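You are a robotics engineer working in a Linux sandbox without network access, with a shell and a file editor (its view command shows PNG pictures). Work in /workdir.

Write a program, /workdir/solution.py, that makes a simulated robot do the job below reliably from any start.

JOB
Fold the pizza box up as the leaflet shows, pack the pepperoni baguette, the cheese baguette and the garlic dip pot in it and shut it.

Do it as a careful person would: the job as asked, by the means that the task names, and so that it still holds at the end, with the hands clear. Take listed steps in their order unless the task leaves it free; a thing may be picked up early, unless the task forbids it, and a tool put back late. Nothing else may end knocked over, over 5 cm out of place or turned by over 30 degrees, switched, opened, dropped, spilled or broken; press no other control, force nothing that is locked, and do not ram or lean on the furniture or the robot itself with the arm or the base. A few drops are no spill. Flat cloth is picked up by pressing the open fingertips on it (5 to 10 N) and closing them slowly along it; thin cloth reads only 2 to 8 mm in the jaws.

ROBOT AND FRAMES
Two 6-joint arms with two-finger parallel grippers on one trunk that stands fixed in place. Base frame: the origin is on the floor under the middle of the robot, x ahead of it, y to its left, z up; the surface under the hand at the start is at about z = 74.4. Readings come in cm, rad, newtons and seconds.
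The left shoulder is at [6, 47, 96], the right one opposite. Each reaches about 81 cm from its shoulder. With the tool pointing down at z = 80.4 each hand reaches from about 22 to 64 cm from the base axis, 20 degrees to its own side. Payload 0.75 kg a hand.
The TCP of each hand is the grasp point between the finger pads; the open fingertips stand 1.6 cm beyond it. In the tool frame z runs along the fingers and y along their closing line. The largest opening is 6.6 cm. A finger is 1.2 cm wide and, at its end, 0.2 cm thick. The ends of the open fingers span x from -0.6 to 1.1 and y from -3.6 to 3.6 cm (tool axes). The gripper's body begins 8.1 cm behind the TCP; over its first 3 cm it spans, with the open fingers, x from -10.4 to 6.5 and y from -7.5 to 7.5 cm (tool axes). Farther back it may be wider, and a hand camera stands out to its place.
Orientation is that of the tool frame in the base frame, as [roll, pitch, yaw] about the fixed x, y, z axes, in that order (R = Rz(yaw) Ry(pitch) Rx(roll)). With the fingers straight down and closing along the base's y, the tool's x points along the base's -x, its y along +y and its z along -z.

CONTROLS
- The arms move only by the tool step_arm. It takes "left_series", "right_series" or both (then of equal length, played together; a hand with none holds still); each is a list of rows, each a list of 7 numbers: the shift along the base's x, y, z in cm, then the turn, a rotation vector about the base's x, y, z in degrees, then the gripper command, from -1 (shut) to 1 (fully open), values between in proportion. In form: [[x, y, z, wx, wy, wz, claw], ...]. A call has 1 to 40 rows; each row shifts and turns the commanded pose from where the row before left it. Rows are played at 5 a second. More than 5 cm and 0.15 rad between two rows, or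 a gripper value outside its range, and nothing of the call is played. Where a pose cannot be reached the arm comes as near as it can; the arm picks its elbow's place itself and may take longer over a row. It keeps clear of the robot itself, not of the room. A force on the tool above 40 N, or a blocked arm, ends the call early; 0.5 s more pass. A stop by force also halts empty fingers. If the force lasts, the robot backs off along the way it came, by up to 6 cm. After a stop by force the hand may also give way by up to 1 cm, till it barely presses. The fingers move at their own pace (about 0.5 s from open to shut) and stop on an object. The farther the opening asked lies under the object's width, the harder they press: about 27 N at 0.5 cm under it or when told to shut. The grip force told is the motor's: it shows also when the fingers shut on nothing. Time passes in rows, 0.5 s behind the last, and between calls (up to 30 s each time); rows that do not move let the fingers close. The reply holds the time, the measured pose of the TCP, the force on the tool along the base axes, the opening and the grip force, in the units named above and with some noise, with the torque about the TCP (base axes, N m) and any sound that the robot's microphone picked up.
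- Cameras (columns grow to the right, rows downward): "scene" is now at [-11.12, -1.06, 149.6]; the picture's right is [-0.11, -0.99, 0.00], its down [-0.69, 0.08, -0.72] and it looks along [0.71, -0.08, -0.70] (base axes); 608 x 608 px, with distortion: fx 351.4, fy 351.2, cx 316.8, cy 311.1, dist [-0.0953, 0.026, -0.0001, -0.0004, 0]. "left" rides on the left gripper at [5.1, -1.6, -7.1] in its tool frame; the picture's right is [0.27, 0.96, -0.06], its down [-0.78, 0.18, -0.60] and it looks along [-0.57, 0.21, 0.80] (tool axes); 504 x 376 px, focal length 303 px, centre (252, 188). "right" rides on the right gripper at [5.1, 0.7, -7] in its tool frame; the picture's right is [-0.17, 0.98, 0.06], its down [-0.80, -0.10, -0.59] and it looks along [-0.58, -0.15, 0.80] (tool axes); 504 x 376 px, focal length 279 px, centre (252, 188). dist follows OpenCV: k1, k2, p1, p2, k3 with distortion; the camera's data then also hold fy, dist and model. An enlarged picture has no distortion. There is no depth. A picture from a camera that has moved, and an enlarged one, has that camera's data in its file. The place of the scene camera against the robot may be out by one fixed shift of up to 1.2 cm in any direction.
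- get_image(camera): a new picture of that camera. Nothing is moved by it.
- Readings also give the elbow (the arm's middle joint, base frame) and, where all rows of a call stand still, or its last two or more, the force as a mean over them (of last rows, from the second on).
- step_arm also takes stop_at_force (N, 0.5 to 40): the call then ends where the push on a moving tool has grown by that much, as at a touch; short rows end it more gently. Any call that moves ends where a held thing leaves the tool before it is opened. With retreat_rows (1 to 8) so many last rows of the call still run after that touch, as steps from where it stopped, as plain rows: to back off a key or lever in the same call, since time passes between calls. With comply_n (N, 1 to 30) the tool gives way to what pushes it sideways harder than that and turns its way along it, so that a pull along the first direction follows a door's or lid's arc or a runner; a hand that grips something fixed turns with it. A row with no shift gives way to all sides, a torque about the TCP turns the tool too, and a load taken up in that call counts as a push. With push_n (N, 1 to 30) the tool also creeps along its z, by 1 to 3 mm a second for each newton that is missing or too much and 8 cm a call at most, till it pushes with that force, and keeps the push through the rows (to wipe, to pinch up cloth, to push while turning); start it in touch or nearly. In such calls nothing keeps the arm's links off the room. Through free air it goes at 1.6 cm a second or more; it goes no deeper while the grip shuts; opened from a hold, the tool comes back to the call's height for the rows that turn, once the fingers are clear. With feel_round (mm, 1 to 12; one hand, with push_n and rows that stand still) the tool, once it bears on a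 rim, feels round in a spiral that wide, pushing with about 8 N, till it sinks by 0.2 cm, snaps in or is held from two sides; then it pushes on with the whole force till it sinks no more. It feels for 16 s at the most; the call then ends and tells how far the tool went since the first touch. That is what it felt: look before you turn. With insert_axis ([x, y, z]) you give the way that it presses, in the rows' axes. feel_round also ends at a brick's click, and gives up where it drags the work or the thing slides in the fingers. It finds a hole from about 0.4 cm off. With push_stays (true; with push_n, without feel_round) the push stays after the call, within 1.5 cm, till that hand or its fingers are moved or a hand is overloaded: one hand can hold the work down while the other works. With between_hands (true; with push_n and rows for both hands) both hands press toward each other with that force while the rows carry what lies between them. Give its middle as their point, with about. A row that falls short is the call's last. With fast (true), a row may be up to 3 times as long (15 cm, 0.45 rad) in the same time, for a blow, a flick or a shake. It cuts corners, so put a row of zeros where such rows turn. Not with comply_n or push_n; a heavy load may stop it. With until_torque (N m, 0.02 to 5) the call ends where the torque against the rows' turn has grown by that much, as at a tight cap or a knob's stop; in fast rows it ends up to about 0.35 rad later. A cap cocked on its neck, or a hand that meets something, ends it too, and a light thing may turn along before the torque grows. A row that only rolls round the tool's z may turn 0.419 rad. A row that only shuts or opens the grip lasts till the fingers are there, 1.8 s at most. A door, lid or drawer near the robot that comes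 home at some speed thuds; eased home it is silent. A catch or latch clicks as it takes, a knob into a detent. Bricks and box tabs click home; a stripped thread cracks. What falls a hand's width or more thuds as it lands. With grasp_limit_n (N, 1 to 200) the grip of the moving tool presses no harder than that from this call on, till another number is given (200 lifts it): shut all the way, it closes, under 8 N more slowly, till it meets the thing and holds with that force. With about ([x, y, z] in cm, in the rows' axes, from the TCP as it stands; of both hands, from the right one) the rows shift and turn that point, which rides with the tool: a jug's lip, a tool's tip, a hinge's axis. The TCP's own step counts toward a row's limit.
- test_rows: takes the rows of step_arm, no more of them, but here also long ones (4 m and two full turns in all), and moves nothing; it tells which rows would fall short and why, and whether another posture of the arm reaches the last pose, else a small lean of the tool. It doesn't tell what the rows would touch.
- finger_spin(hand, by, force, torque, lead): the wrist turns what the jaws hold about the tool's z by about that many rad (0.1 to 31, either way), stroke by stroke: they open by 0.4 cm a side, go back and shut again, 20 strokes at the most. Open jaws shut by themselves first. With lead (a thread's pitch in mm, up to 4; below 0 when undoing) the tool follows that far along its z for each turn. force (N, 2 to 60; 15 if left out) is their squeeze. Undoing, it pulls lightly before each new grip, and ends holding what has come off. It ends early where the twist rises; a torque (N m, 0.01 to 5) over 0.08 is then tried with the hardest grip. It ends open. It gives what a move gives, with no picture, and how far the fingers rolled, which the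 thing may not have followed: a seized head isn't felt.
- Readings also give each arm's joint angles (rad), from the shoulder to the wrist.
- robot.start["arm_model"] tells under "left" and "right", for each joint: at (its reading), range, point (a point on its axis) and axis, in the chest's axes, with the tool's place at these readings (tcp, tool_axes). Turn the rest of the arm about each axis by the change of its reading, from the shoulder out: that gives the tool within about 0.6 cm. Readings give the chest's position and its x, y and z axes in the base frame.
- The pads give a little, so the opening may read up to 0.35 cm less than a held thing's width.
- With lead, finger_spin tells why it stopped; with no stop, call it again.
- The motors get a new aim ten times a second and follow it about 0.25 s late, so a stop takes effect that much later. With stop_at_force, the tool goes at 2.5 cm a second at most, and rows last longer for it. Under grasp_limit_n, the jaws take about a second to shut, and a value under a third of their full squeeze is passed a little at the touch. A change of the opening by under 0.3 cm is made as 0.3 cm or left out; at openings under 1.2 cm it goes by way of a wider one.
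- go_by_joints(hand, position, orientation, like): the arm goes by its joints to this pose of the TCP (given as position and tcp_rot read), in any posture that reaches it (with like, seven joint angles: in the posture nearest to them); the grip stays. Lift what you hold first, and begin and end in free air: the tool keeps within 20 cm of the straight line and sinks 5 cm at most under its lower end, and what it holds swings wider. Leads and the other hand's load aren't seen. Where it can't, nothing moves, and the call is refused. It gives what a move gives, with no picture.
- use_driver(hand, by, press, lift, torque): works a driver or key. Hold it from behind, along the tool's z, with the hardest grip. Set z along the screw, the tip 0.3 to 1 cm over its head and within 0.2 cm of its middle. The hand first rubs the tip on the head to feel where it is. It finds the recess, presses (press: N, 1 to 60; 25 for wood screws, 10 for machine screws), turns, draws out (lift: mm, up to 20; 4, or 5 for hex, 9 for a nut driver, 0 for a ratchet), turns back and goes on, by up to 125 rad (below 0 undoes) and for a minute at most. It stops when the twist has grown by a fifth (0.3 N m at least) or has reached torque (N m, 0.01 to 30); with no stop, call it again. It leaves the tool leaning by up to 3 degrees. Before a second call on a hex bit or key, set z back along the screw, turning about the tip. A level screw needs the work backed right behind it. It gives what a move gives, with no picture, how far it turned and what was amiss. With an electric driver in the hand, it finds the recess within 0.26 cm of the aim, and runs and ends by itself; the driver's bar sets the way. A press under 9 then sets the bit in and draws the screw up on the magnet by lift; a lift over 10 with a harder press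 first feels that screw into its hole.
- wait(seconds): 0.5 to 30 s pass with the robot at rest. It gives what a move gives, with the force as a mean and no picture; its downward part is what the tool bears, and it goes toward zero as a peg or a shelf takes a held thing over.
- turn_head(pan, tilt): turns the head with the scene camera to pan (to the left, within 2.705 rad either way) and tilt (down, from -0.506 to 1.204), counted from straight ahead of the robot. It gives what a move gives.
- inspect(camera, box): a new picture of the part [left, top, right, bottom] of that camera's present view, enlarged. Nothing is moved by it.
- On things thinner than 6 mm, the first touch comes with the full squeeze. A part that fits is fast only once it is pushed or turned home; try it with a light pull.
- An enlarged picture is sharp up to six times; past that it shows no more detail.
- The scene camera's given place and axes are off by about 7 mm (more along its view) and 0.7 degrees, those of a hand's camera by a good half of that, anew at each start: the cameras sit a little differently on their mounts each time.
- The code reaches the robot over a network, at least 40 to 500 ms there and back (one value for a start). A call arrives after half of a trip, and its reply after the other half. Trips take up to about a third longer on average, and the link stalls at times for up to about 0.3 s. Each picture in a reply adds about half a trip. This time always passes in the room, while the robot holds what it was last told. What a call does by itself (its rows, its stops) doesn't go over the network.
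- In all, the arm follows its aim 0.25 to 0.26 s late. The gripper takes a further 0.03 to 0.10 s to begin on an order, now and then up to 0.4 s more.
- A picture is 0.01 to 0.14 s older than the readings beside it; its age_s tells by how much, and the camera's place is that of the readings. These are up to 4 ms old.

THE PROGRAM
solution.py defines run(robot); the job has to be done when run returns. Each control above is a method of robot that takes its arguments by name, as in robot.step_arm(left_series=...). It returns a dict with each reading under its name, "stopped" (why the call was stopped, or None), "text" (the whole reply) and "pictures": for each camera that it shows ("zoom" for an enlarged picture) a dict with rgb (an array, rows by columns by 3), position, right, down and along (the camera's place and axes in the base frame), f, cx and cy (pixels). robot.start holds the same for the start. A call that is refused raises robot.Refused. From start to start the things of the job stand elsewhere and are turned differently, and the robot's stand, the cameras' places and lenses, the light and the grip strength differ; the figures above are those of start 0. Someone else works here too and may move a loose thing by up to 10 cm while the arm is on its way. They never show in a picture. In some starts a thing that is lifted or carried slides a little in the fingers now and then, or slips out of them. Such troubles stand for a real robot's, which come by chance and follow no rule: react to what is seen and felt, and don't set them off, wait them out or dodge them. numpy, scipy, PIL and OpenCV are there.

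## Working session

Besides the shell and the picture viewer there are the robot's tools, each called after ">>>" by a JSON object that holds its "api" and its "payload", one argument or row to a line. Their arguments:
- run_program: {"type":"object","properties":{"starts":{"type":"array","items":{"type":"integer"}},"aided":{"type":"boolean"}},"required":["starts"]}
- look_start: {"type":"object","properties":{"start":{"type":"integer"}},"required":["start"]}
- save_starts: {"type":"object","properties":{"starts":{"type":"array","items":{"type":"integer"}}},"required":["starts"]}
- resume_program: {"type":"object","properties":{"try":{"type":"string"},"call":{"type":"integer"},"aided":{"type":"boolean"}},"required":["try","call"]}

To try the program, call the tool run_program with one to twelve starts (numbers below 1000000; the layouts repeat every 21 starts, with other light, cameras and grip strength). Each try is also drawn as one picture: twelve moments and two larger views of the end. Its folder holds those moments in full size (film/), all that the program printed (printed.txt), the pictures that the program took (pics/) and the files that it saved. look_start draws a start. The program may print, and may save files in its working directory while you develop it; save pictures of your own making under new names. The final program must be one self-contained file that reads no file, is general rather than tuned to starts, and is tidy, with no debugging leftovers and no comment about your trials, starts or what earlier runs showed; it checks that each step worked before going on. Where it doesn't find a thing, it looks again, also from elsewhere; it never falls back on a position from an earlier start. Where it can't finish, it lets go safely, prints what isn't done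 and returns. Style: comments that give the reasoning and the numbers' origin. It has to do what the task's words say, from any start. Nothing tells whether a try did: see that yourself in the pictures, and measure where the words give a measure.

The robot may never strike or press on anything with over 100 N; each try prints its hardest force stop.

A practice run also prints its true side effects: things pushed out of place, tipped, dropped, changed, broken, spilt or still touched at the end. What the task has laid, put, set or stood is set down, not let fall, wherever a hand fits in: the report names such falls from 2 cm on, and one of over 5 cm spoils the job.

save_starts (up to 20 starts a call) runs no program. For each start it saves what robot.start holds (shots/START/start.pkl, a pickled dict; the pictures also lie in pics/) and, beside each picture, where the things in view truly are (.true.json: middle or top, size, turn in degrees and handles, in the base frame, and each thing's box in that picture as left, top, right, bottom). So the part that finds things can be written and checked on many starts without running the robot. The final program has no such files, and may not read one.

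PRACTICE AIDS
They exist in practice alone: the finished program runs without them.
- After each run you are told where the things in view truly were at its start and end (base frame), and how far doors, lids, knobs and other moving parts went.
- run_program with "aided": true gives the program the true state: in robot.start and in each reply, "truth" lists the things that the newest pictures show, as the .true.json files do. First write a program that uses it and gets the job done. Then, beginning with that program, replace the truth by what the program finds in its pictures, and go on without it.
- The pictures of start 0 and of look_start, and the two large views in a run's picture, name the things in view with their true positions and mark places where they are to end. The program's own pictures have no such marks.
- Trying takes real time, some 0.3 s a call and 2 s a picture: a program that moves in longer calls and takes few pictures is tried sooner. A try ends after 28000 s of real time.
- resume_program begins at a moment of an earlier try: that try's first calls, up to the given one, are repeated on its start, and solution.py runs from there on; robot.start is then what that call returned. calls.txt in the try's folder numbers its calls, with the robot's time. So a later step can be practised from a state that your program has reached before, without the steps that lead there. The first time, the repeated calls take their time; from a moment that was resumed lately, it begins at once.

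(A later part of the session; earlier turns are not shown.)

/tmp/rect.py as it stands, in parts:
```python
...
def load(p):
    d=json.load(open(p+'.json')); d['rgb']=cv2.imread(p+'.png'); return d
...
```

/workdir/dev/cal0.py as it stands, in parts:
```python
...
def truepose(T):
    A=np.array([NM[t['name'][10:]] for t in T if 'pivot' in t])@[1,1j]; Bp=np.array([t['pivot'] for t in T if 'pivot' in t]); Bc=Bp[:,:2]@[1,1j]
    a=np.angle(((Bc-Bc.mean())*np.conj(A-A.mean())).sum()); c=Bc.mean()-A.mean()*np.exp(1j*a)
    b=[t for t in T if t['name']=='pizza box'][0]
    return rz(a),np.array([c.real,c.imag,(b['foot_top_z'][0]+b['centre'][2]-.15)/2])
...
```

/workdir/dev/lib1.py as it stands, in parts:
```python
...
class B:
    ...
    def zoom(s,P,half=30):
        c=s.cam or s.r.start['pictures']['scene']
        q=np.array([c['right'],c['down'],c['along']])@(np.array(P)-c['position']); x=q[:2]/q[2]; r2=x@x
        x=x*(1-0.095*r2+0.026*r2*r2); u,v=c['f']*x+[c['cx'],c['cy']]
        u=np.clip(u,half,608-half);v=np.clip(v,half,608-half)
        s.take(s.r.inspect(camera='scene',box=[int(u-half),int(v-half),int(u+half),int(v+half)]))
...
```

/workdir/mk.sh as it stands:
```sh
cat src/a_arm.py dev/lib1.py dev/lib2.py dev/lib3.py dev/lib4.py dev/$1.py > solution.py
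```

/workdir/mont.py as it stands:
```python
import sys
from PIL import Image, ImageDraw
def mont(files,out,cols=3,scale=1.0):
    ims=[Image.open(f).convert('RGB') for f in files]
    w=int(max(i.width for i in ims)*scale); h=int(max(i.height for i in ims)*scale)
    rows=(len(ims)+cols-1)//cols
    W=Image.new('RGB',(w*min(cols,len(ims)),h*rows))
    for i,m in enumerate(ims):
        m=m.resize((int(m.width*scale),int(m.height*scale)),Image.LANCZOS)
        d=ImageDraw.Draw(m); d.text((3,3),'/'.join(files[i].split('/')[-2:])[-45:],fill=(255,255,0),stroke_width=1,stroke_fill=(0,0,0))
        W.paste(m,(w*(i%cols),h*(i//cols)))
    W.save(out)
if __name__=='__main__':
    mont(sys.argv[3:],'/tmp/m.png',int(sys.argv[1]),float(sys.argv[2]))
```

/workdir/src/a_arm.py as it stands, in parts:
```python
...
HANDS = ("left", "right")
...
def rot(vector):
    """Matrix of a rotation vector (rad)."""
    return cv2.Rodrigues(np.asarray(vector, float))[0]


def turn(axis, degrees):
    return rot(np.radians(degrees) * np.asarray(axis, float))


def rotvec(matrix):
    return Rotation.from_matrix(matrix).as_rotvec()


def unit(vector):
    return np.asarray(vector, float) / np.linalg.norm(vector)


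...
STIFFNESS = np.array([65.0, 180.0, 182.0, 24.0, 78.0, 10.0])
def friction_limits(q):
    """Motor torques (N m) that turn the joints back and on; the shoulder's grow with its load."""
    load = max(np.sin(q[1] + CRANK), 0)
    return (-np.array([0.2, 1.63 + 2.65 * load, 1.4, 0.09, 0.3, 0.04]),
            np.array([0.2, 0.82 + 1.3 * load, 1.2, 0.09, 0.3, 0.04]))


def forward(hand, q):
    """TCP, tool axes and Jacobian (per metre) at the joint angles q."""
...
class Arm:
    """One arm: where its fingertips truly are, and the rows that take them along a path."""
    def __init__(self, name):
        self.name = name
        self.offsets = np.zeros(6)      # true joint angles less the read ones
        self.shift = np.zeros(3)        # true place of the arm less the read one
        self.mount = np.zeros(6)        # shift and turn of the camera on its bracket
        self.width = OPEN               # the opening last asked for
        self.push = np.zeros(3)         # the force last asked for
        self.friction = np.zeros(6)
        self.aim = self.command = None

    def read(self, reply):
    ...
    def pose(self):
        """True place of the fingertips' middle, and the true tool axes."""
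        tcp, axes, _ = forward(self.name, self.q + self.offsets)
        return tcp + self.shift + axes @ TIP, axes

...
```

View /tmp/m.png

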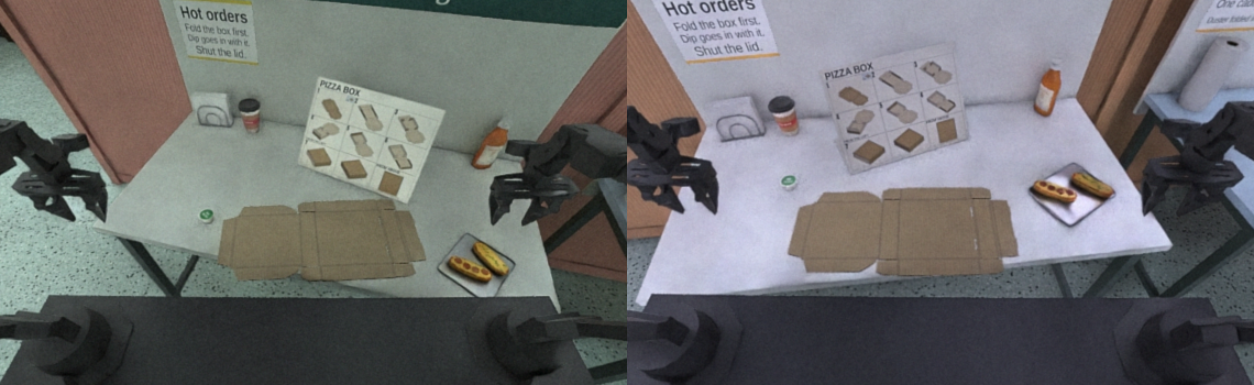

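```bash
cd /workdir && cat > src/b_box.py <<'E'


# ------------------------------------------------------------------- the box

# The box frame lies on the table under the middle of the base: x runs away from
# the robot, y toward the lid. Where the lid lies to the right it is a mirrored
# frame, so the same moves serve with the hands' parts swapped.
NEAR, FAR = -1, 1
WHICH = {NEAR: "near", FAR: "far"}
# Measures (cm) of the blank, taken from enlarged pictures of it lying flat.
CARD = 0.3
SIDE_X, WING_X, EAR_Y, WALL_Y, LID_Y, FLAP_Y = 10.17, 9.7, 10.33, 10.66, 15.45, 35.74
WALL, STRIP, LID, FLAP = 4.8, 0.69, 20.3, 4.0


def blank():
    """The panels: name -> (parent, a point of its crease, the way it extends, its outline)."""
    def whole(half):
        return half + [(-x, y) for x, y in half[::-1]]

    panels = {
        "base": (None, (0, 0), Y, whole([(SIDE_X, -WALL_Y), (SIDE_X, WALL_Y)])),
        "front wall": ("base", (0, -WALL_Y), -Y, whole([(10.25, -15.46), (10.25, -WALL_Y)])),
        "top strip": ("front wall", (0, -15.46), -Y, whole([(9.9, -16.15), (9.9, -15.46)])),
        "inner wall": ("top strip", (0, -16.15), -Y, whole(
            [(3.75, -20.65), (4.0, -20.95), (7.15, -20.95), (7.4, -20.65), (9.6, -20.65), (9.9, -16.15)])),
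        "back wall": ("base", (0, WALL_Y), Y, whole([(10.25, WALL_Y), (10.25, LID_Y)])),
        "lid": ("back wall", (0, LID_Y), Y, whole([(9.85, LID_Y), (9.85, FLAP_Y)])),
        "flap": ("lid", (0, FLAP_Y), Y, whole([(9.3, FLAP_Y), (8.1, 39.75)])),
    }
    for s, which in WHICH.items():
        for name, parent, (x, y), outward, outline in (
                ("side", "base", (SIDE_X, 0), s * X,
                 [(SIDE_X, -EAR_Y), (14.97, -EAR_Y), (14.97, EAR_Y), (SIDE_X, EAR_Y)]),
                ("front ear", f"{which} side", (0, -EAR_Y), -Y,
                 [(10.45, -16.25), (13.75, -16.25), (14.8, -14.25), (14.8, -EAR_Y), (10.45, -EAR_Y)]),
                ("back ear", f"{which} side", (0, EAR_Y), Y,
                 [(10.45, EAR_Y), (14.8, EAR_Y), (14.8, 13.8), (13.75, 15.8), (10.45, 15.8)]),
                ("wing", "lid", (WING_X, 0), s * X, [(WING_X, 15.95), (10.6, 16.2), (11.45, 16.8), (12.45, 18.05),
                                                     (13.7, 20.4), (13.7, 33.5), (WING_X, 35.1)])):
            panels[f"{which} {name}"] = parent, (s * x, y), outward, [(s * u, v) for u, v in outline[::s]]
    return panels


def rim_samples(spacing=0.5):
    """Points along all outlines of the flat blank: panel's number, place, outward direction."""
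    samples = []
    for number, (*_, outline) in enumerate(PANELS.values()):
        corners = np.c_[outline, np.zeros(len(outline))]
        for a, b in zip(corners, np.roll(corners, -1, 0)):
            count = int(np.linalg.norm(b - a) / spacing)
            samples += [(number, a + (i + 0.5) / count * (b - a), unit(np.cross(b - a, Z))) for i in range(count)]
    return [np.array(column) for column in zip(*samples)]


PANELS = blank()
CREASES = list(PANELS)[1:]
RIM_PANEL, RIM_POINT, RIM_OUTWARD = rim_samples()


def rising(outward, degrees):
    """The way a panel extends once it is folded by this much; 90 more gives its inner face's normal."""
    return outward * np.cos(np.radians(degrees)) + Z * np.sin(np.radians(degrees))


def on_card(crease, outward, *links, off=0.0):
    """The point that is reached from a crease over (fold, length) links, `off` from the card on its outside."""
    point, total = np.array([*crease, CARD / 2]), 0
    for degrees, length in links:
        total += degrees
        point = point + length * rising(outward, total)
    return point - off * rising(outward, total + 90)


class Box:
    """Where the box lies and how far each crease is folded (degrees)."""

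    def __init__(self, origin, yaw, lid_side, angles=None):
        self.origin, self.yaw, self.lid_side = np.asarray(origin, float), yaw, lid_side
        self.basis = turn(Z, yaw) @ np.diag([1.0, lid_side, 1.0])
        self.angles = angles or dict.fromkeys(CREASES, 0.0)

    def moved(self, shift=(0, 0, 0), yaw=0.0, angles=()):
        return Box(self.origin + shift, self.yaw + yaw, self.lid_side, {**self.angles, **dict(angles)})

    def place(self, points):
        return np.asarray(points, float) @ self.basis.T + self.origin

    def local(self, points):
        return (np.asarray(points, float) - self.origin) @ self.basis

    def frames(self):
        """For each panel, the matrix and shift that take a point of the flat blank to the room."""
        frames = {"base": (self.basis, self.origin + Z * CARD / 2)}
        for name in CREASES:
            parent, crease, (x, y, _), _ = PANELS[name]
            matrix, shift = frames[parent]
            folded = matrix @ turn((y, -x, 0), self.angles[name])
            frames[name] = folded, shift + (matrix - folded)[:, :2] @ crease
        return [np.array(column) for column in zip(*frames.values())]

    def rim(self):
        """The rim samples in the room: place (in the middle of the card), outward direction, panel's normal."""
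        matrix, shift = (part[RIM_PANEL] for part in self.frames())
        return (np.einsum("nij,nj->ni", matrix, RIM_POINT) + shift,
                np.einsum("nij,nj->ni", matrix, RIM_OUTWARD), matrix[:, :, 2])

    def corners(self):
        """For each panel, the corners of both its faces in the room."""
        return [np.array([(x, y, z * CARD / 2) for x, y in panel[3] for z in (-1, 1)]) @ matrix.T + shift
                for panel, matrix, shift in zip(PANELS.values(), *self.frames())]
E
cat > src/c_vision.py <<'E'


# -------------------------------------------------------------- the pictures

class Picture:
    """A picture with its camera. Its colours are scaled so that the pale table comes out as (1, 1, 1)."""

    def __init__(self, data):
        self.position = np.array(data["position"], float)
        self.axes = np.array([data["right"], data["down"], data["along"]], float).T
        self.focal = np.array([data["f"], data.get("fy", data["f"])])
        self.centre = np.array([data["cx"], data["cy"]]) - 0.5
        self.distortion = data.get("dist", (0, 0))[:2]
        rgb = cv2.GaussianBlur(np.asarray(data["rgb"], np.float32), (0, 0), 0.8) + 1
        # Card, food and the black arms all have less blue in them than the table.
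        self.rgb = rgb / np.median(rgb[rgb[..., 2] >= np.percentile(rgb[..., 2], 85)], axis=0)
        self.light = self.rgb.mean(2)
        self.warmth = self.rgb[..., 0] - self.rgb[..., 2]

    def seen_from(self, position, axes):
        other = copy.copy(self)
        other.position, other.axes = position, axes
        return other

    def project(self, points):
        ray = (points - self.position) @ self.axes
        xy = np.clip(ray[..., :2] / np.maximum(ray[..., 2:], 0.1), -30, 30)
        r2 = (xy * xy).sum(-1, keepdims=True)
        return xy * (1 + self.distortion[0] * r2 + self.distortion[1] * r2 * r2) * self.focal + self.centre

    def silhouette(self, box):
        mask = np.zeros(self.light.shape, np.uint8)
        for corners in box.corners():
            cv2.fillConvexPoly(mask, cv2.convexHull(np.round(self.project(corners) * 8).astype(np.int32)), 1, shift=3)
        return mask

    def outline(self, box):
        """The rim samples that stand against the table: numbers, outer face (+-1), pixels, outward normals."""
        points, outward, normal = box.rim()
        pixels = self.project(points)
        along = self.project(points + 0.05 * np.cross(outward, normal)) - pixels
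        across = np.c_[along[:, 1], -along[:, 0]] / (np.linalg.norm(along, axis=1, keepdims=True) + 1e-9)
        across *= np.sign(((self.project(points + 0.05 * outward) - pixels) * across).sum(1, keepdims=True))
        face = np.sign(((self.project(points + 0.05 * normal) - pixels) * across).sum(1, keepdims=True))
        pixels = self.project(points + face * normal * CARD / 2)
        beyond = pixels[:, None] + np.array([2.5, 5, 8])[:, None] * across[:, None]
        free = np.flatnonzero(~sample(self.silhouette(box), beyond, outside=1).any(1))
        return free, face[free], pixels[free], across[free]

    def card_edges(self, pixels, across, radius):
        """How far out along each normal warm card gives way to grey table, and where it does at all."""
        steps = np.arange(-radius - 4, radius + 4.1, 0.5)
        lines = pixels[:, None] + steps[:, None] * across[:, None]
        light, warmth = sample(self.light, lines), sample(self.warmth, lines)
        tint = warmth / (light + 0.05)
        # Card has a tint of about 0.45, the table none, even in shadow; the arms have a third of its light.
        border = (tint[:, :-16] > 0.22) & (tint[:, 16:] < 0.6 * tint[:, :-16]) & (light[:, 16:] > 0.42)
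        drop = border * np.maximum(warmth[:, 7:-9] - warmth[:, 9:-7] + light[:, 9:-7] - light[:, 7:-9], 0)
        # The edge is the middle of the steepest drop.
        near_peak = drop ** 2 * (abs(np.arange(drop.shape[1]) - drop.argmax(1)[:, None]) <= 3) + 1e-12
        return near_peak @ steps[8:-8] / near_peak.sum(1), drop.max(1) > 0.04


def sample(image, pixels, outside=0):
    """An image's values at a grid of pixels."""
    pixels = pixels.astype(np.float32)
    return cv2.remap(image, pixels[..., 0], pixels[..., 1], cv2.INTER_LINEAR, borderValue=outside)


def align(views, sigma, radii, more=lambda x: []):
    """Find the unknowns x (expected within sigma of 0) that lay the box's outline on the card's edges.

    views(x) lists (picture, box) pairs; more(x) gives further errors in pixels. The edges are
    sought within each of the radii (px) in turn. Returns x and the share of the outline that fits.
    """
    sigma = np.asarray(sigma, float)
    x = np.zeros(len(sigma))
    for radius in radii:
        matches, expected = [], 0
        for picture, box in views(x):
            numbers, face, pixels, across = picture.outline(box)
            out, found = picture.card_edges(pixels, across, radius) if len(numbers) else np.zeros((2, 0), bool)
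            matches.append((numbers[found], face[found], across[found], ((pixels * across).sum(1) + out)[found]))
            expected += len(numbers)

        def errors(x):
            parts = []
            for (picture, box), (numbers, face, across, target) in zip(views(x), matches):
                points, _, normal = box.rim()
                pixels = picture.project(points[numbers] + face * normal[numbers] * CARD / 2)
                parts.append((pixels * across).sum(1) - target)
            return np.concatenate(parts + [more(x)])

        error = errors(x)
        slopes = np.array([errors(x + 1e-3 * change) - error for change in np.diag(sigma)]).T / 1e-3
        step = np.zeros(len(x))
        # Reweighted least squares. Neighbouring samples err alike, so each counts as good to 2 px only.
        for scale in np.geomspace(radius, max(radius / 8, 1), 6):
            weighted = slopes.T / (1 + ((error + slopes @ step) / scale) ** 2) / 2 ** 2
            step = -np.linalg.solve(weighted @ slopes + np.eye(len(x)), weighted @ error + x / sigma)
        x = x + step * sigma
    return x, (abs(error + slopes @ step) < 2).sum() / max(expected, 1)


class Plan:
    """A grid of square cells on a level plane, for looking at the table from above."""

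    def __init__(self, z, low=(5, -85), high=(90, 75), cell=0.5):
        self.low, self.cell = np.array(low, float), cell
        xs, ys = (np.arange(a, b, cell) for a, b in zip(low, high))
        self.points = np.dstack([*np.meshgrid(xs, ys), np.full((len(ys), len(xs)), z)])

    def view(self, picture):
        return sample(picture.rgb, picture.project(self.points))

    def cells(self, points):
        return (np.asarray(points)[..., :2] - self.low) / self.cell

    def footprint(self, box):
        mask = np.zeros(self.points.shape[:2], np.uint8)
        for corners in box.corners():
            cv2.fillConvexPoly(mask, cv2.convexHull(np.round(self.cells(corners)).astype(np.int32)), 1)
        return mask

    def disc(self, radius):
        return cv2.getStructuringElement(cv2.MORPH_ELLIPSE, (2 * round(radius / self.cell) + 1,) * 2)


def search(picture, box, yaws, reach):
    """The box shifted (by up to `reach`) and turned to where its silhouette best covers card."""
    plan = Plan(box.origin[2], box.origin[:2] - 50, box.origin[:2] + 50)
    rgb = plan.view(picture)
    tint = (rgb[..., 0] - rgb[..., 2]) / (rgb.mean(2) + 0.05)
    # Card counts for, bare table against, and what is dark (arms, deck, floor) not at all.
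    card = ((tint > 0.22) & (tint < 0.8)).astype(np.float32) - ((tint < 0.15) & (rgb.mean(2) > 0.55))
    margin = int(reach / plan.cell)
    card = np.pad(card, margin)
    pixels, best = picture.project(plan.points), (-np.inf, None)
    for yaw in yaws:
        inside = sample(picture.silhouette(box.moved(yaw=yaw)), pixels)
        pattern = 2 * inside.astype(np.float32) - cv2.dilate(inside, plan.disc(2.5))
        _, score, _, at = cv2.minMaxLoc(cv2.matchTemplate(card, pattern, cv2.TM_CCORR))
        if score > best[0]:
            best = score, box.moved(np.r_[(np.array(at) - margin) * plan.cell, 0], yaw)
    return best[1]


def fit_blank(picture, box, radii):
    """Fit the flat blank's place, the table's height and the camera's tilt, which its known size gives."""
    def views(x):
        return [(picture.seen_from(picture.position, rot([x[4], x[5], 0]) @ picture.axes), box.moved(x[:3], x[3]))]

    x, fit = align(views, [3, 3, 2, 5, 0.012, 0.012], radii)
    return fit, views(x)[0][1], rot([x[4], x[5], 0])


def find_blank(picture):
    """The flat blank, whichever way round it lies, and the share of its outline that fits."""
    guesses = (search(picture, Box((42, 0, 74.4), 0, lid_side), range(-90, 90, 3), 40) for lid_side in (1, -1))
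    return max((fit_blank(picture, guess, (8, 5, 3, 3))[:2] for guess in guesses), key=lambda found: found[0])
E
cat > dev/load.py <<'E'
import glob,pickle,json,sys,time
for f in sorted(glob.glob('/workdir/src/*.py')): exec(compile(open(f).read(),f,'exec'))
np.set_printoptions(precision=2,suppress=True,linewidth=200)
def draw(p,box,raw=None):
    im=np.ascontiguousarray(np.clip(p.rgb[...,::-1]*200,0,255).astype('u1'))
    n,f,u,a=p.outline(box); o,ok=p.card_edges(u,a,4)
    for q,k,d in zip(u,ok,o): cv2.circle(im,tuple(q.round().astype(int)),1,(0,255,0) if k and abs(d)<2 else (0,0,255),-1)
    return im
def tile(ims,cols,s=1,f='/tmp/m.png'):
    ims=[cv2.resize(i,None,fx=s,fy=s,interpolation=cv2.INTER_AREA) for i in ims]; h=max(i.shape[0] for i in ims); w=max(i.shape[1] for i in ims)
    ims=[np.pad(i,((0,h-i.shape[0]),(0,w-i.shape[1]),(0,0))) for i in ims]; ims+=[ims[0]*0]*(-len(ims)%cols)
    cv2.imwrite(f,np.vstack([np.hstack(ims[i:i+cols]) for i in range(0,len(ims),cols)]))
E
cat > /tmp/t1.py <<'E'
exec(open('/workdir/dev/load.py').read())
for s in range(20):
    st=pickle.load(open(f'/workdir/shots/{s}/start.pkl','rb')); T={t['name']:t for t in json.load(open(f'/workdir/shots/{s}/pics/000_scene.true.json'))['things']}
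    t0=time.time(); p=Picture(st['pictures']['scene']); fit,b=find_blank(p); t=T['pizza box']
    m=cv2.erode(p.silhouette(b),np.ones((5,5)))>0; m&=p.light>.4; tint=p.warmth/(p.light+.05); ring=(cv2.dilate(p.silhouette(b),np.ones((25,25)))>cv2.dilate(p.silhouette(b),np.ones((7,7))))&(p.light>.5)
    other=fit_blank(p,search(p,Box((42,0,74.4),0,-b.lid_side),range(-90,90,3),40),(8,5,3,3))[0]
    print(s,'%.2f %.2f'%(fit,other),b.origin-t['centre']+[0,0,.15],'%.1f'%(b.yaw-t['yaw']),b.lid_side,'card %.2f %.2f table %.2f %.2f'%(np.median(tint[m]),np.median(p.light[m]),np.median(tint[ring]),np.median(p.light[ring])),'%.1fs'%(time.time()-t0))
E
python3 /tmp/t1.py
```

```text
0 0.79 0.41 [-0.94  0.08  0.94] 0.6 1 card 0.31 0.65 table -0.01 0.95 0.7s
1 0.61 0.39 [-1.13  1.84 -0.24] 1.0 1 card 0.36 0.60 table -0.01 0.99 0.7s
2 0.94 0.50 [-0.87  0.98  0.86] -0.3 1 card 0.33 0.67 table 0.04 0.88 0.7s
3 0.64 0.48 [-1.75  0.18  0.64] -0.7 1 card 0.40 0.68 table 0.03 0.95 0.7s
4 0.96 0.45 [-1.78 -0.55  0.81] -0.1 1 card 0.31 0.63 table 0.00 0.98 0.7s
5 0.98 0.53 [0.08 0.01 0.14] -0.2 1 card 0.35 0.69 table 0.04 0.99 0.7s
6 0.92 0.51 [-0.48  0.82  0.54] 0.6 1 card 0.34 0.78 table -0.00 0.97 0.7s
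7 0.80 0.52 [0.31 0.5  0.78] -0.2 1 card 0.41 0.69 table -0.00 0.99 0.7s
8 0.94 0.46 [ 0.46 -0.5   1.36] -0.3 1 card 0.38 0.63 table 0.00 0.97 0.7s
9 0.93 0.43 [ 0.86 -1.28 -0.55] -0.5 1 card 0.34 0.61 table -0.01 1.00 0.7s
10 0.89 0.53 [ 0.39 -0.16  1.06] -0.2 1 card 0.34 0.74 table 0.00 0.94 0.7s
11 0.79 0.53 [-0.11 -0.44  0.73] 1.1 1 card 0.32 0.76 table 0.01 0.96 0.7s
12 0.82 0.48 [0.84 0.73 0.85] -0.1 1 card 0.33 0.65 table 0.00 1.01 0.7s
13 0.77 0.39 [ 0.09 -0.43 -0.52] -0.6 1 card 0.32 0.63 table -0.00 1.01 0.7s
14 0.87 0.53 [-0.81  0.09  0.55] 179.4 -1 card 0.29 0.63 table -0.03 0.97 0.7s
15 0.96 0.47 [ 0.15  0.83 -0.57] 0.2 1 card 0.39 0.70 table -0.01 0.98 0.7s
16 0.92 0.46 [-0.79  0.    0.09] 0.3 1 card 0.43 0.71 table -0.00 0.95 0.7s
17 0.67 0.47 [-0.32  0.62  0.47] -0.3 1 card 0.41 0.61 table 0.04 0.93 0.7s
18 0.87 0.49 [ 0.5  -0.24 -0.89] 0.1 1 card 0.35 0.79 table -0.02 0.99 0.7s
19 0.99 0.49 [-0.43 -1.39  1.77] -0.2 1 card 0.30 0.77 table 0.01 0.98 0.7s
```

```bash
cd /workdir && sed -i 's/tint\[:, :-16\] > 0.22/tint[:, :-16] > CARD_TINT/; s/(tint > 0.22)/(tint > CARD_TINT)/; s/(tint < 0.15)/(tint < 0.12)/; s/        # Card has a tint of about 0.45, the table none, even in shadow; the arms have a third of its light./        # The black arms have at most a third of the light of the table./' src/c_vision.py && python3 - <<'E'
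s=open('/workdir/src/c_vision.py').read()
s=s.replace('''the pictures

class''','''the pictures

# Tint is red less blue, over the light. Card has 0.3 to 0.45; the table has none, even in shadow.
CARD_TINT = 0.17


class''')
s+='''

def hand_view(picture, hand, q, errors):
    """The picture of a hand's camera, taken at the readings q, from where the camera truly was."""
    read_tcp, read_axes, _ = forward(hand, q)
    tcp, axes, _ = forward(hand, q + errors[:6])
    return picture.seen_from(tcp + errors[6:9] + axes @ ((picture.position - read_tcp) @ read_axes + errors[9:12]),
                             axes @ rot(errors[12:]) @ read_axes.T @ picture.axes)


def calibrate(hand, box, shots):
    """An arm's errors, from pictures of the flat blank; shots lists (picture, joint readings), jaws open."""
    def in_tool_frame(errors):
        picture, q = shots[0]
        tcp, axes, _ = forward(hand, q)
        picture = hand_view(picture, hand, q, np.r_[np.zeros(9), errors[9:]])
        return picture.seen_from((picture.position - tcp) @ axes, axes.T @ picture.axes)

    # The fingers are what stays dark in all pictures. How far their ends reach
    # in five directions each ties the camera to the fingertips.
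    light = np.percentile([picture.light for picture, _ in shots], 75, axis=0)
    camera, ends = in_tool_frame(np.zeros(15)), []
    for s in (-1, 1):
        corners = np.array([(x, s * y, 1.55) for x in (-0.2, 0.6) for y in (3.3, 3.45)])
        pixel = camera.project(corners).mean(0)
        ahead = pixel - camera.project(corners + (0, 0.2 * s, -1)).mean(0)
        left, top = np.maximum(pixel.astype(int) - 45, 0)
        window = light[top:top + 90, left:left + 90]
        dark = (window < np.percentile(window, (8, 70)).mean()).astype(np.uint8)
        finger = np.argwhere(cv2.morphologyEx(dark, cv2.MORPH_OPEN, np.ones((2, 2))))[:, ::-1] + (left, top)
        for angle in np.arctan2(ahead[1], ahead[0]) + np.radians([-50, -25, 0, 25, 50]):
            direction = np.array([np.cos(angle), np.sin(angle)])
            ends.append((corners, direction, (finger @ direction).max(initial=-1e3) + 0.3))

    def fingertips(errors):
        camera = in_tool_frame(errors)
        return [(camera.project(corners) @ direction).max() - seen for corners, direction, seen in ends]

    # Expected: the first joints within a degree and the wrist's within three; the scene
    # camera's own error as a shift; the camera on its bracket as the robot's data say.
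    sigma = [0.015] * 3 + [0.05] * 3 + [1.5] * 3 + [0.4] * 3 + [0.008] * 3
    return align(lambda errors: [(hand_view(picture, hand, q, errors), box) for picture, q in shots],
                 sigma, (45, 45, 30, 20, 12, 6, 4, 3), fingertips)
'''
open('/workdir/src/c_vision.py','w').write(s)
s=open('/workdir/src/a_arm.py').read()
open('/workdir/dev/a_arm_old.py','w').write(s)
s=s.replace('''        self.offsets = np.zeros(6)      # true joint angles less the read ones
        self.shift = np.zeros(3)        # true place of the arm less the read one
        self.mount = np.zeros(6)        # shift and turn of the camera on its bracket
''','''        # True less read: six joint angles, the arm's place, the camera's place and turn on its bracket.
        self.errors = np.zeros(15)
        self.flip = 1                   # -1 while the hand works turned half round its fingers' axis
''').replace('self.offsets','self.errors[:6]').replace('self.shift','self.errors[6:9]')
open('/workdir/src/a_arm.py','w').write(s)
E
sed -i 's#src/a_arm.py#dev/a_arm_old.py#' mk.sh
cat > /tmp/t2.py <<'E'
exec(open('/workdir/dev/load.py').read())
C=pickle.load(open('/workdir/dev/cal.pkl','rb')); sys.path.insert(0,'/workdir/dev'); import cal0
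for s in (0,9,2):
    L,T=pickle.load(open(f'/workdir/runs/005_start{s}/log.pkl','rb')); Rb,pb=cal0.truepose(T)
    fit,b=find_blank(Picture(L[0]['pic'])); fit,b,tl=fit_blank(Picture(L[1]['pic']),b,(15,8,4,3,3)); print(s,fit,b.origin-pb,np.degrees(rotvec(tl)))
    for h in HANDS:
        a=Arm(h); shots=[]
        for l in L:
            if l['tag']=='pose' and l['h']==h: a.read(l['r']); shots.append((Picture(l['pic']),a.q))
        t0=time.time(); a.errors,fit=calibrate(h,b,shots); o=Arm(h); x=C[s,h]; o.errors[:6]=x[15:21]+x[:6]*[0,0,0,0,0,1]; o.errors[6:9]=x[12:15]; d=[];zs=[]
        for l in L:
            if l['h']==h and l['tag'] in('pose','press'):
                a.read(l['r']); o.read(l['r']); d.append(b.local(a.pose()[0])-Rb.T@(o.pose()[0]-pb))
                if l['tag']=='press' and a.force[2]>11: zs.append(b.local(a.pose()[0])[2])
        print(' ',h,'%.2f'%fit,np.degrees(a.errors[:6]).round(1),a.errors[6:12],'diff',np.mean(d,0),np.std(d,0),np.array(zs),'%.1fs'%(time.time()-t0))
E
python3 /tmp/t2.py
```

```text
0 1.0 [-0.81  0.2   0.98] [0.24 0.23 0.  ]
  left 0.85 [ 0.2 -0.  -0.4  0.4  0.8  1.3] [-1.26 -0.14  0.74  0.13  0.64  0.47] diff [ 0.02 -0.04 -0.  ] [0.02 0.02 0.01] [0.34 0.33 0.34 0.33] 0.7s
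  right 0.76 [-0.3 -0.2 -0.2  2.1 -2.2  4.2] [-1.54 -0.17  0.84  0.01  0.07 -0.08] diff [-0.01  0.12  0.08] [0.02 0.02 0.02] [0.36 0.35 0.35 0.38] 0.7s
9 0.9093655589123867 [ 0.97 -0.99 -0.47] [ 0.61 -0.23  0.  ]
  left 0.69 [-0.8  0.5 -0.1  0.5 -2.1  1.6] [ 0.98 -0.73 -0.29  0.45 -0.44 -0.26] diff [0.12 0.19 0.13] [0.03 0.06 0.02] [0.39 0.41 0.34 0.36 0.34] 0.7s
  right 0.75 [-0.8 -0.2  0.2  0.1  0.2  0.5] [ 0.49 -0.39 -0.56  0.   -0.6   0.01] diff [ 0.06 -0.    0.21] [0.01 0.01 0.01] [0.32 0.34] 0.7s
2 0.990909090909091 [-0.54  0.93  1.03] [-0.19 -0.46  0.  ]
  left 0.81 [-0.6  0.3 -0.4  1.4 -2.4 -1.2] [-1.56  0.69  0.96  0.02  0.25 -0.18] diff [-0.07  0.06 -0.  ] [0.02 0.05 0.03] [0.37 0.38 0.35 0.36 0.35] 0.7s
  right 0.79 [ 0.3 -0.1  0.5 -1.3  0.1  1. ] [-0.31  1.15  1.07 -0.19 -0.13  0.01] diff [0.01 0.11 0.06] [0.02 0.02 0.01] [0.38 0.35 0.34 0.32] 0.7s
```

```bash
cd /workdir && for r in 035 036 038 040 042 043 044 046 047 048 052; do echo $r $(ls runs/${r}_start0/pics/*zoom.png | tail -1 | xargs basename) $(grep '^box' runs/${r}_start0/printed.txt | tail -1); done; python3 mont.py 3 0.72 $(for r in 036 042 046; do ls runs/${r}_start0/pics/*zoom.png | tail -1; done)
```

```text
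035 146_zoom.png box [37.0, -12.4, 74.5] -54 t0 sL=81.0? sR=74.9 feL=-0.7 feR=3.0 beL=1.0? beR=-7.4? fw=0.6 top=1.2 in=1.2 bw=-0.2? lid=10.7? wL=1.3? wR=1.2? flap=0.4?
036 171_zoom.png box [42.5, -9.8, 74.5] -11 t0 sL=79.1? sR=76.0? feL=93.4 feR=91.9 beL=93.9? beR=94.2? fw=0.4 top=0.3 in=1.1 bw=1.2? lid=-1.4 wL=1.3 wR=1.4? flap=0.0
038 233_zoom.png box [43.9, -7.2, 74.5] -11 t0 sL=78.9? sR=79.1? feL=93.6 feR=92.0 beL=92.5? fw=57.3 top=38.1 in=3.9 bw=2.6? lid=-2.4 wL=1.3 wR=1.3? flap=0.0
040 251_zoom.png box [42.5, -9.7, 74.5] -12 t0 sL=83.3? sR=85.6? feL=89.0 feR=89.0 beL=92.5? fw=51.8 top=28.6 in=72.4 bw=1.8? lid=-2.0 wL=1.3 flap=0.0
042 254_zoom.png box [42.8, -9.7, 74.5] -11 t0 sL=83.4? sR=85.6? feL=89.8 feR=89.4 beL=92.5? fw=50.1 top=61.1 in=35.0 bw=3.2? lid=-1.7 wL=1.3 flap=0.0
043 269_zoom.png box [42.1, -9.7, 74.5] -12 t0 sL=89.2? sR=89.6? feL=89.6 feR=89.6 beL=92.5? fw=89.5 top=81.0 in=98.0 bw=2.1? lid=-2.3 wL=1.3 flap=0.0
044 359_zoom.png box [40.2, -17.6, 74.5] -7 t0 sL=89.2 sR=89.5 beL=92.5? beR=93.3? fw=89.4 top=82.6 in=96.5 bw=1.8? lid=2.1? wL=69.4 wR=0.0? flap=103.6
046 366_zoom.png box [41.2, -16.8, 74.5] -2 t0 sL=89.2 sR=89.6 beL=92.5? beR=93.4? fw=89.4 top=82.6 in=96.5 bw=1.9? lid=2.2? wL=100.9 wR=101.4? flap=103.6
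047 400_zoom.png box [40.7, -19.0, 74.5] 0 t0 sL=90.8 sR=90.9 beL=88.7 beR=89.3? fw=89.5 top=82.6 in=96.5 bw=73.5? lid=53.2 wL=100.7 wR=101.2 flap=103.3
048 424_zoom.png box [40.7, -18.4, 74.5] -1 t0 sL=90.8 sR=90.9 beL=89.2? beR=92.4? fw=89.5 top=82.8 in=96.2 bw=82.2? lid=62.7 wL=100.8 wR=101.2 flap=103.3
052 477_zoom.png box [41.3, -9.9, 74.5] -2 t0 sL=89.3 sR=89.5? beL=91.3? fw=89.4 top=83.3 in=95.8 bw=87.5? lid=90.8 wL=100.8 wR=101.2? flap=88.5
```

View /tmp/m.png

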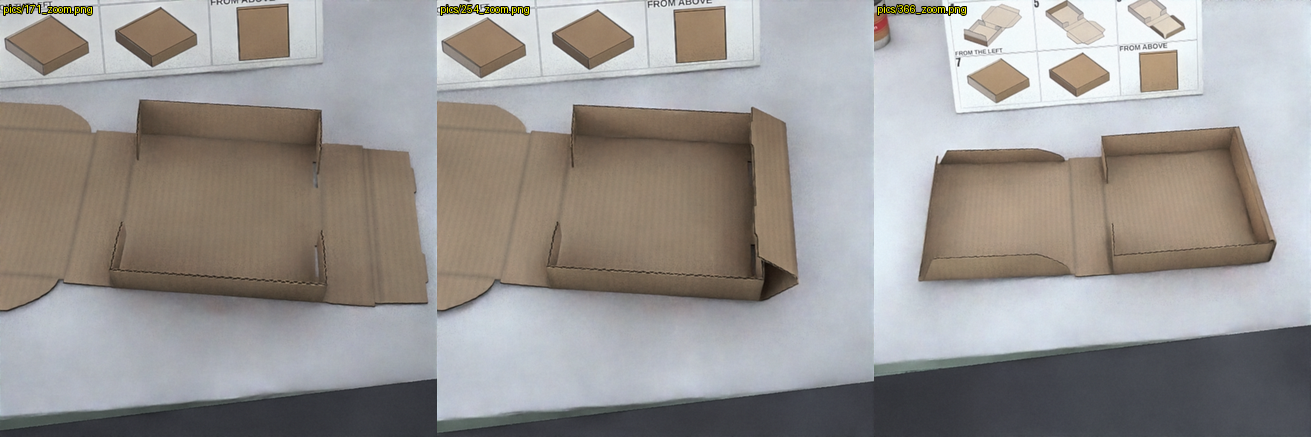

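```bash
cd /workdir && python3 - <<'E'
s=open('/workdir/src/b_box.py').read()
s=s.replace('''    """Points along all outlines of the flat blank: panel's number, place, outward direction."""
    samples = []
    for number, (*_, outline) in enumerate(PANELS.values()):
        corners = np.c_[outline, np.zeros(len(outline))]
        for a, b in zip(corners, np.roll(corners, -1, 0)):
            count = int(np.linalg.norm(b - a) / spacing)
            samples += [(number, a + (i + 0.5) / count * (b - a), unit(np.cross(b - a, Z))) for i in range(count)]
''','''    """Points along all outlines of the flat blank: panel's number, place, outward direction, cut or creased."""
    samples = []
    for number, (name, (*_, outline)) in enumerate(PANELS.items()):
        creases = [panel[1:3] for other, panel in PANELS.items() if panel[0] and name in (other, panel[0])]
        corners = np.c_[outline, np.zeros(len(outline))]
        for a, b in zip(corners, np.roll(corners, -1, 0)):
            cut = all(abs((np.array([a, b]) - (*point, 0)) @ outward).max() > 0.2 for point, outward in creases)
            count = int(np.linalg.norm(b - a) / spacing)
            samples += [(number, a + (i + 0.5) / count * (b - a), unit(np.cross(b - a, Z)), cut) for i in range(count)]
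''').replace('RIM_OUTWARD = rim','RIM_OUTWARD, RIM_CUT = rim')
open('/workdir/src/b_box.py','w').write(s)
s=open('/workdir/src/c_vision.py').read()
s=s.replace('''def hand_view(''','''def fit_box(picture, box, radii):
    """Fit the box's place, and within a few degrees its folds, to its outline against the table."""
    def views(x):
        return [(picture, box.moved((*x[:2], 0), x[2], {name: box.angles[name] + change
                                                        for name, change in zip(CREASES, x[3:])}))]

    x, fit = align(views, [2, 2, 5] + [0.7] * len(CREASES), radii)
    return fit, views(x)[0][1]


def likeliest(picture, boxes):
    """Of several guesses at the folds, the one that the picture bears out best.

    Its silhouette has to cover card and leave the table free, and those of its cut
    edges that face the camera have to lie on the dark lines that the flutes make.
    """
    tint = picture.warmth / (picture.light + 0.05)
    card = (tint > CARD_TINT).astype(np.float32) * (picture.light > 0.25) - (tint < 0.12) * (picture.light > 0.42)
    around = cv2.morphologyEx(picture.light, cv2.MORPH_CLOSE, np.ones((7, 7)))
    lines = cv2.GaussianBlur(np.minimum((1 - picture.light / around) / 0.2, 1), (0, 0), 1.2)
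    pixel_area = (np.linalg.norm(boxes[0].origin - picture.position) / picture.focal[0]) ** 2

    def score(box):
        points, outward, _ = box.rim()
        facing = np.clip(outward @ unit(picture.position - box.origin), 0, 0.6) * RIM_CUT
        on_lines = (sample(lines, picture.project(points)[None])[0] - 0.3) @ facing
        return 2 * on_lines + pixel_area * card[picture.silhouette(box) > 0].sum()

    return max(boxes, key=score)


def hand_view(''')
open('/workdir/src/c_vision.py','w').write(s)
E
cat >> dev/load.py <<'E'
def loadpic(f):
    c=json.load(open(f.replace('.png','.json'))); c['rgb']=cv2.imread(f)[...,::-1]; return c
SH={'sL':'near side','sR':'far side','feL':'near front ear','feR':'far front ear','beL':'near back ear','beR':'far back ear','fw':'front wall','top':'top strip','in':'inner wall','bw':'back wall','lid':'lid','wL':'near wing','wR':'far wing','flap':'flap'}
E
cat > /tmp/t3.py <<'E'
exec(open('/workdir/dev/load.py').read()); import re
ims=[]
for r in '035 036 038 040 042 043 044 046 047 048 052'.split():
    p=Picture(loadpic(sorted(glob.glob(f'/workdir/runs/{r}_start0/pics/*zoom.png'))[-1])); p=p.seen_from(p.position,turn([.24,.23,0],1)@p.axes)
    l=[l for l in open(f'/workdir/runs/{r}_start0/printed.txt') if l.startswith('box')][-1]; x,y,_,yaw=map(float,re.findall(r'-?[\d.]+',l)[:4])
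    A={n:(91. if 'ear' in n else 0.) for n in CREASES}; A.update({SH[k]:float(v) for k,v in re.findall(r'(\w+)=(-?[\d.]+)',l)})
    t=Box((x-.81,y+.2,74.38+.98),yaw,1,A); t0=time.time(); fit,b=fit_box(p,search(p,t.moved((3,-2,0),4),range(-12,13,2),12),(12,6,3,3)); t1=time.time()
    d={k:likeliest(p,[b.moved(angles={n:a}) for a in range(-4,140,2)]).angles[n]-A[n] for k,n in SH.items()}
    print(r,'%.2f'%fit,(b.origin-t.origin)[:2],'%.1f'%(b.yaw-t.yaw),' '.join('%s %.0f'%i for i in d.items()),'%.1f %.1f'%(t1-t0,time.time()-t1)); ims.append(draw(p,b))
tile([ims[i] for i in (1,4,5,7,8,10)],3,.7)
E
python3 /tmp/t3.py
```

```text
035 0.93 [-0.03 -0.11] -0.0 sL 1 sR 3 feL 1 feR 5 beL 1 beR 3 fw -5 top -5 in -5 bw 0 lid -1 wL 3 wR -1 flap -0 0.1 1.1
036 1.00 [-0.15 -0.04] -0.0 sL 1 sR 2 feL 1 feR 0 beL 0 beR -0 fw -0 top -0 in -1 bw 1 lid -1 wL 1 wR -1 flap -4 0.1 1.1
038 0.96 [-0.09  0.03] 0.7 sL 1 sR 3 feL -2 feR 0 beL 4 beR 3 fw 1 top -0 in -2 bw -1 lid -2 wL -5 wR -1 flap -4 0.1 1.1
040 0.98 [-0.14  0.  ] 0.9 sL 1 sR 2 feL 15 feR 7 beL 2 beR 5 fw 2 top 7 in 10 bw 0 lid 0 wL 1 wR 0 flap -4 0.1 1.1
042 0.98 [-0.09  0.02] 0.6 sL 1 sR 2 feL 6 feR 7 beL 2 beR 3 fw 4 top 7 in 9 bw -1 lid -0 wL -1 wR 0 flap -4 0.1 1.1
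043 0.98 [-0.09 -0.02] 0.6 sL 1 sR 2 feL -4 feR 26 beL 2 beR 3 fw 0 top 13 in 12 bw -0 lid 0 wL 1 wR 0 flap -4 0.1 1.1
044 0.95 [-0.06 -0.11] 0.6 sL 1 sR 2 feL 19 feR 29 beL -0 beR 1 fw 3 top 13 in 14 bw -2 lid -0 wL -1 wR -4 flap 4 0.1 1.1
046 0.98 [-0.1 -0.1] 0.5 sL 1 sR 2 feL 21 feR 13 beL 2 beR 1 fw 3 top 13 in 14 bw 0 lid -0 wL -39 wR 3 flap 2 0.1 1.1
047 0.41 [-0.04  1.55] 0.6 sL -1 sR 39 feL -25 feR -27 beL 49 beR 5 fw -20 top 47 in 42 bw -14 lid -19 wL 37 wR -105 flap 27 0.1 1.1
048 0.89 [-0.    0.01] 0.7 sL 1 sR 33 feL -7 feR 37 beL 49 beR 8 fw 2 top 15 in 16 bw -0 lid 1 wL -63 wR -57 flap 3 0.1 1.1
052 0.96 [-0.12 -0.03] 0.4 sL 3 sR 2 feL 5 feR 3 beL -11 beR -7 fw 3 top -67 in -78 bw 2 lid 1 wL -25 wR -53 flap -14 0.1 1.1
```

```bash
cd /workdir && python3 - <<'E'
exec(open('/workdir/dev/load.py').read())
D=[]
for r in ('043','046','049','050','051'):
    D+=[(c-q,t) for n,c,q,t,bad,_ in pickle.load(open(f'runs/{r}_start0/jl.pkl','rb')) if not bad]
e=np.array([d[0] for d in D])*STIFFNESS; t=np.array([d[1] for d in D])
for j in (3,4,5):
    m=abs(t[:,j])>3*friction_limits(np.zeros(6))[1][j]; print(j,m.sum(),np.polyfit(t[m,j],e[m,j],1),np.median(abs(t[m,j]-e[m,j])),np.median(abs(t[m,j])),'free',np.median(abs(t[~m,j]-e[~m,j])))
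for s in range(20):
  o={}
  for f in glob.glob(f'shots/{s}/pics/*.true.json'):
    for t in json.load(open(f))['things']:
      if 'baguette' in t['name']: d=np.array(t['centre'][:2])-[6,-47]; o[t['name'][0]]='%.0f/%.0f'%(np.hypot(*d),abs((t['yaw']-np.degrees(np.arctan2(d[1],d[0]))+90)%180-90))
  print(s,*o.values(),end=' | ')
E
```

```text
3 18 [0.67 0.04] 0.4460275304159418 0.35950586297949383 free 0.19256778623774112
4 1 [ 0. -0.] 1.01116940626637 1.0125695741778613 free 0.3781173123687092
5 33 [-0.05 -0.04] 0.199453668677945 0.21470005873131154 free 0.07053202888920765
0 40/88 27/75 | 1 46/13 45/21 | 2 24/62 28/44 | 3 33/37 30/6 | 4 45/67 37/74 | 5 40/19 41/44 | 6 41/10 47/28 | 7 47/18 47/11 | 8 52/30 56/30 | 9 50/53 52/56 | 10 39/67 30/73 | 11 27/26 30/31 | 12 62/21 67/34 | 13 38/22 44/57 | 14 60/28 54/45 | 15 47/86 53/34 | 16 31/63 39/34 | 17 53/84 62/51 | 18 37/3 43/25 | 19 54/7 57/6 | <stdin>:7: RankWarning: Polyfit may be poorly conditioned
```

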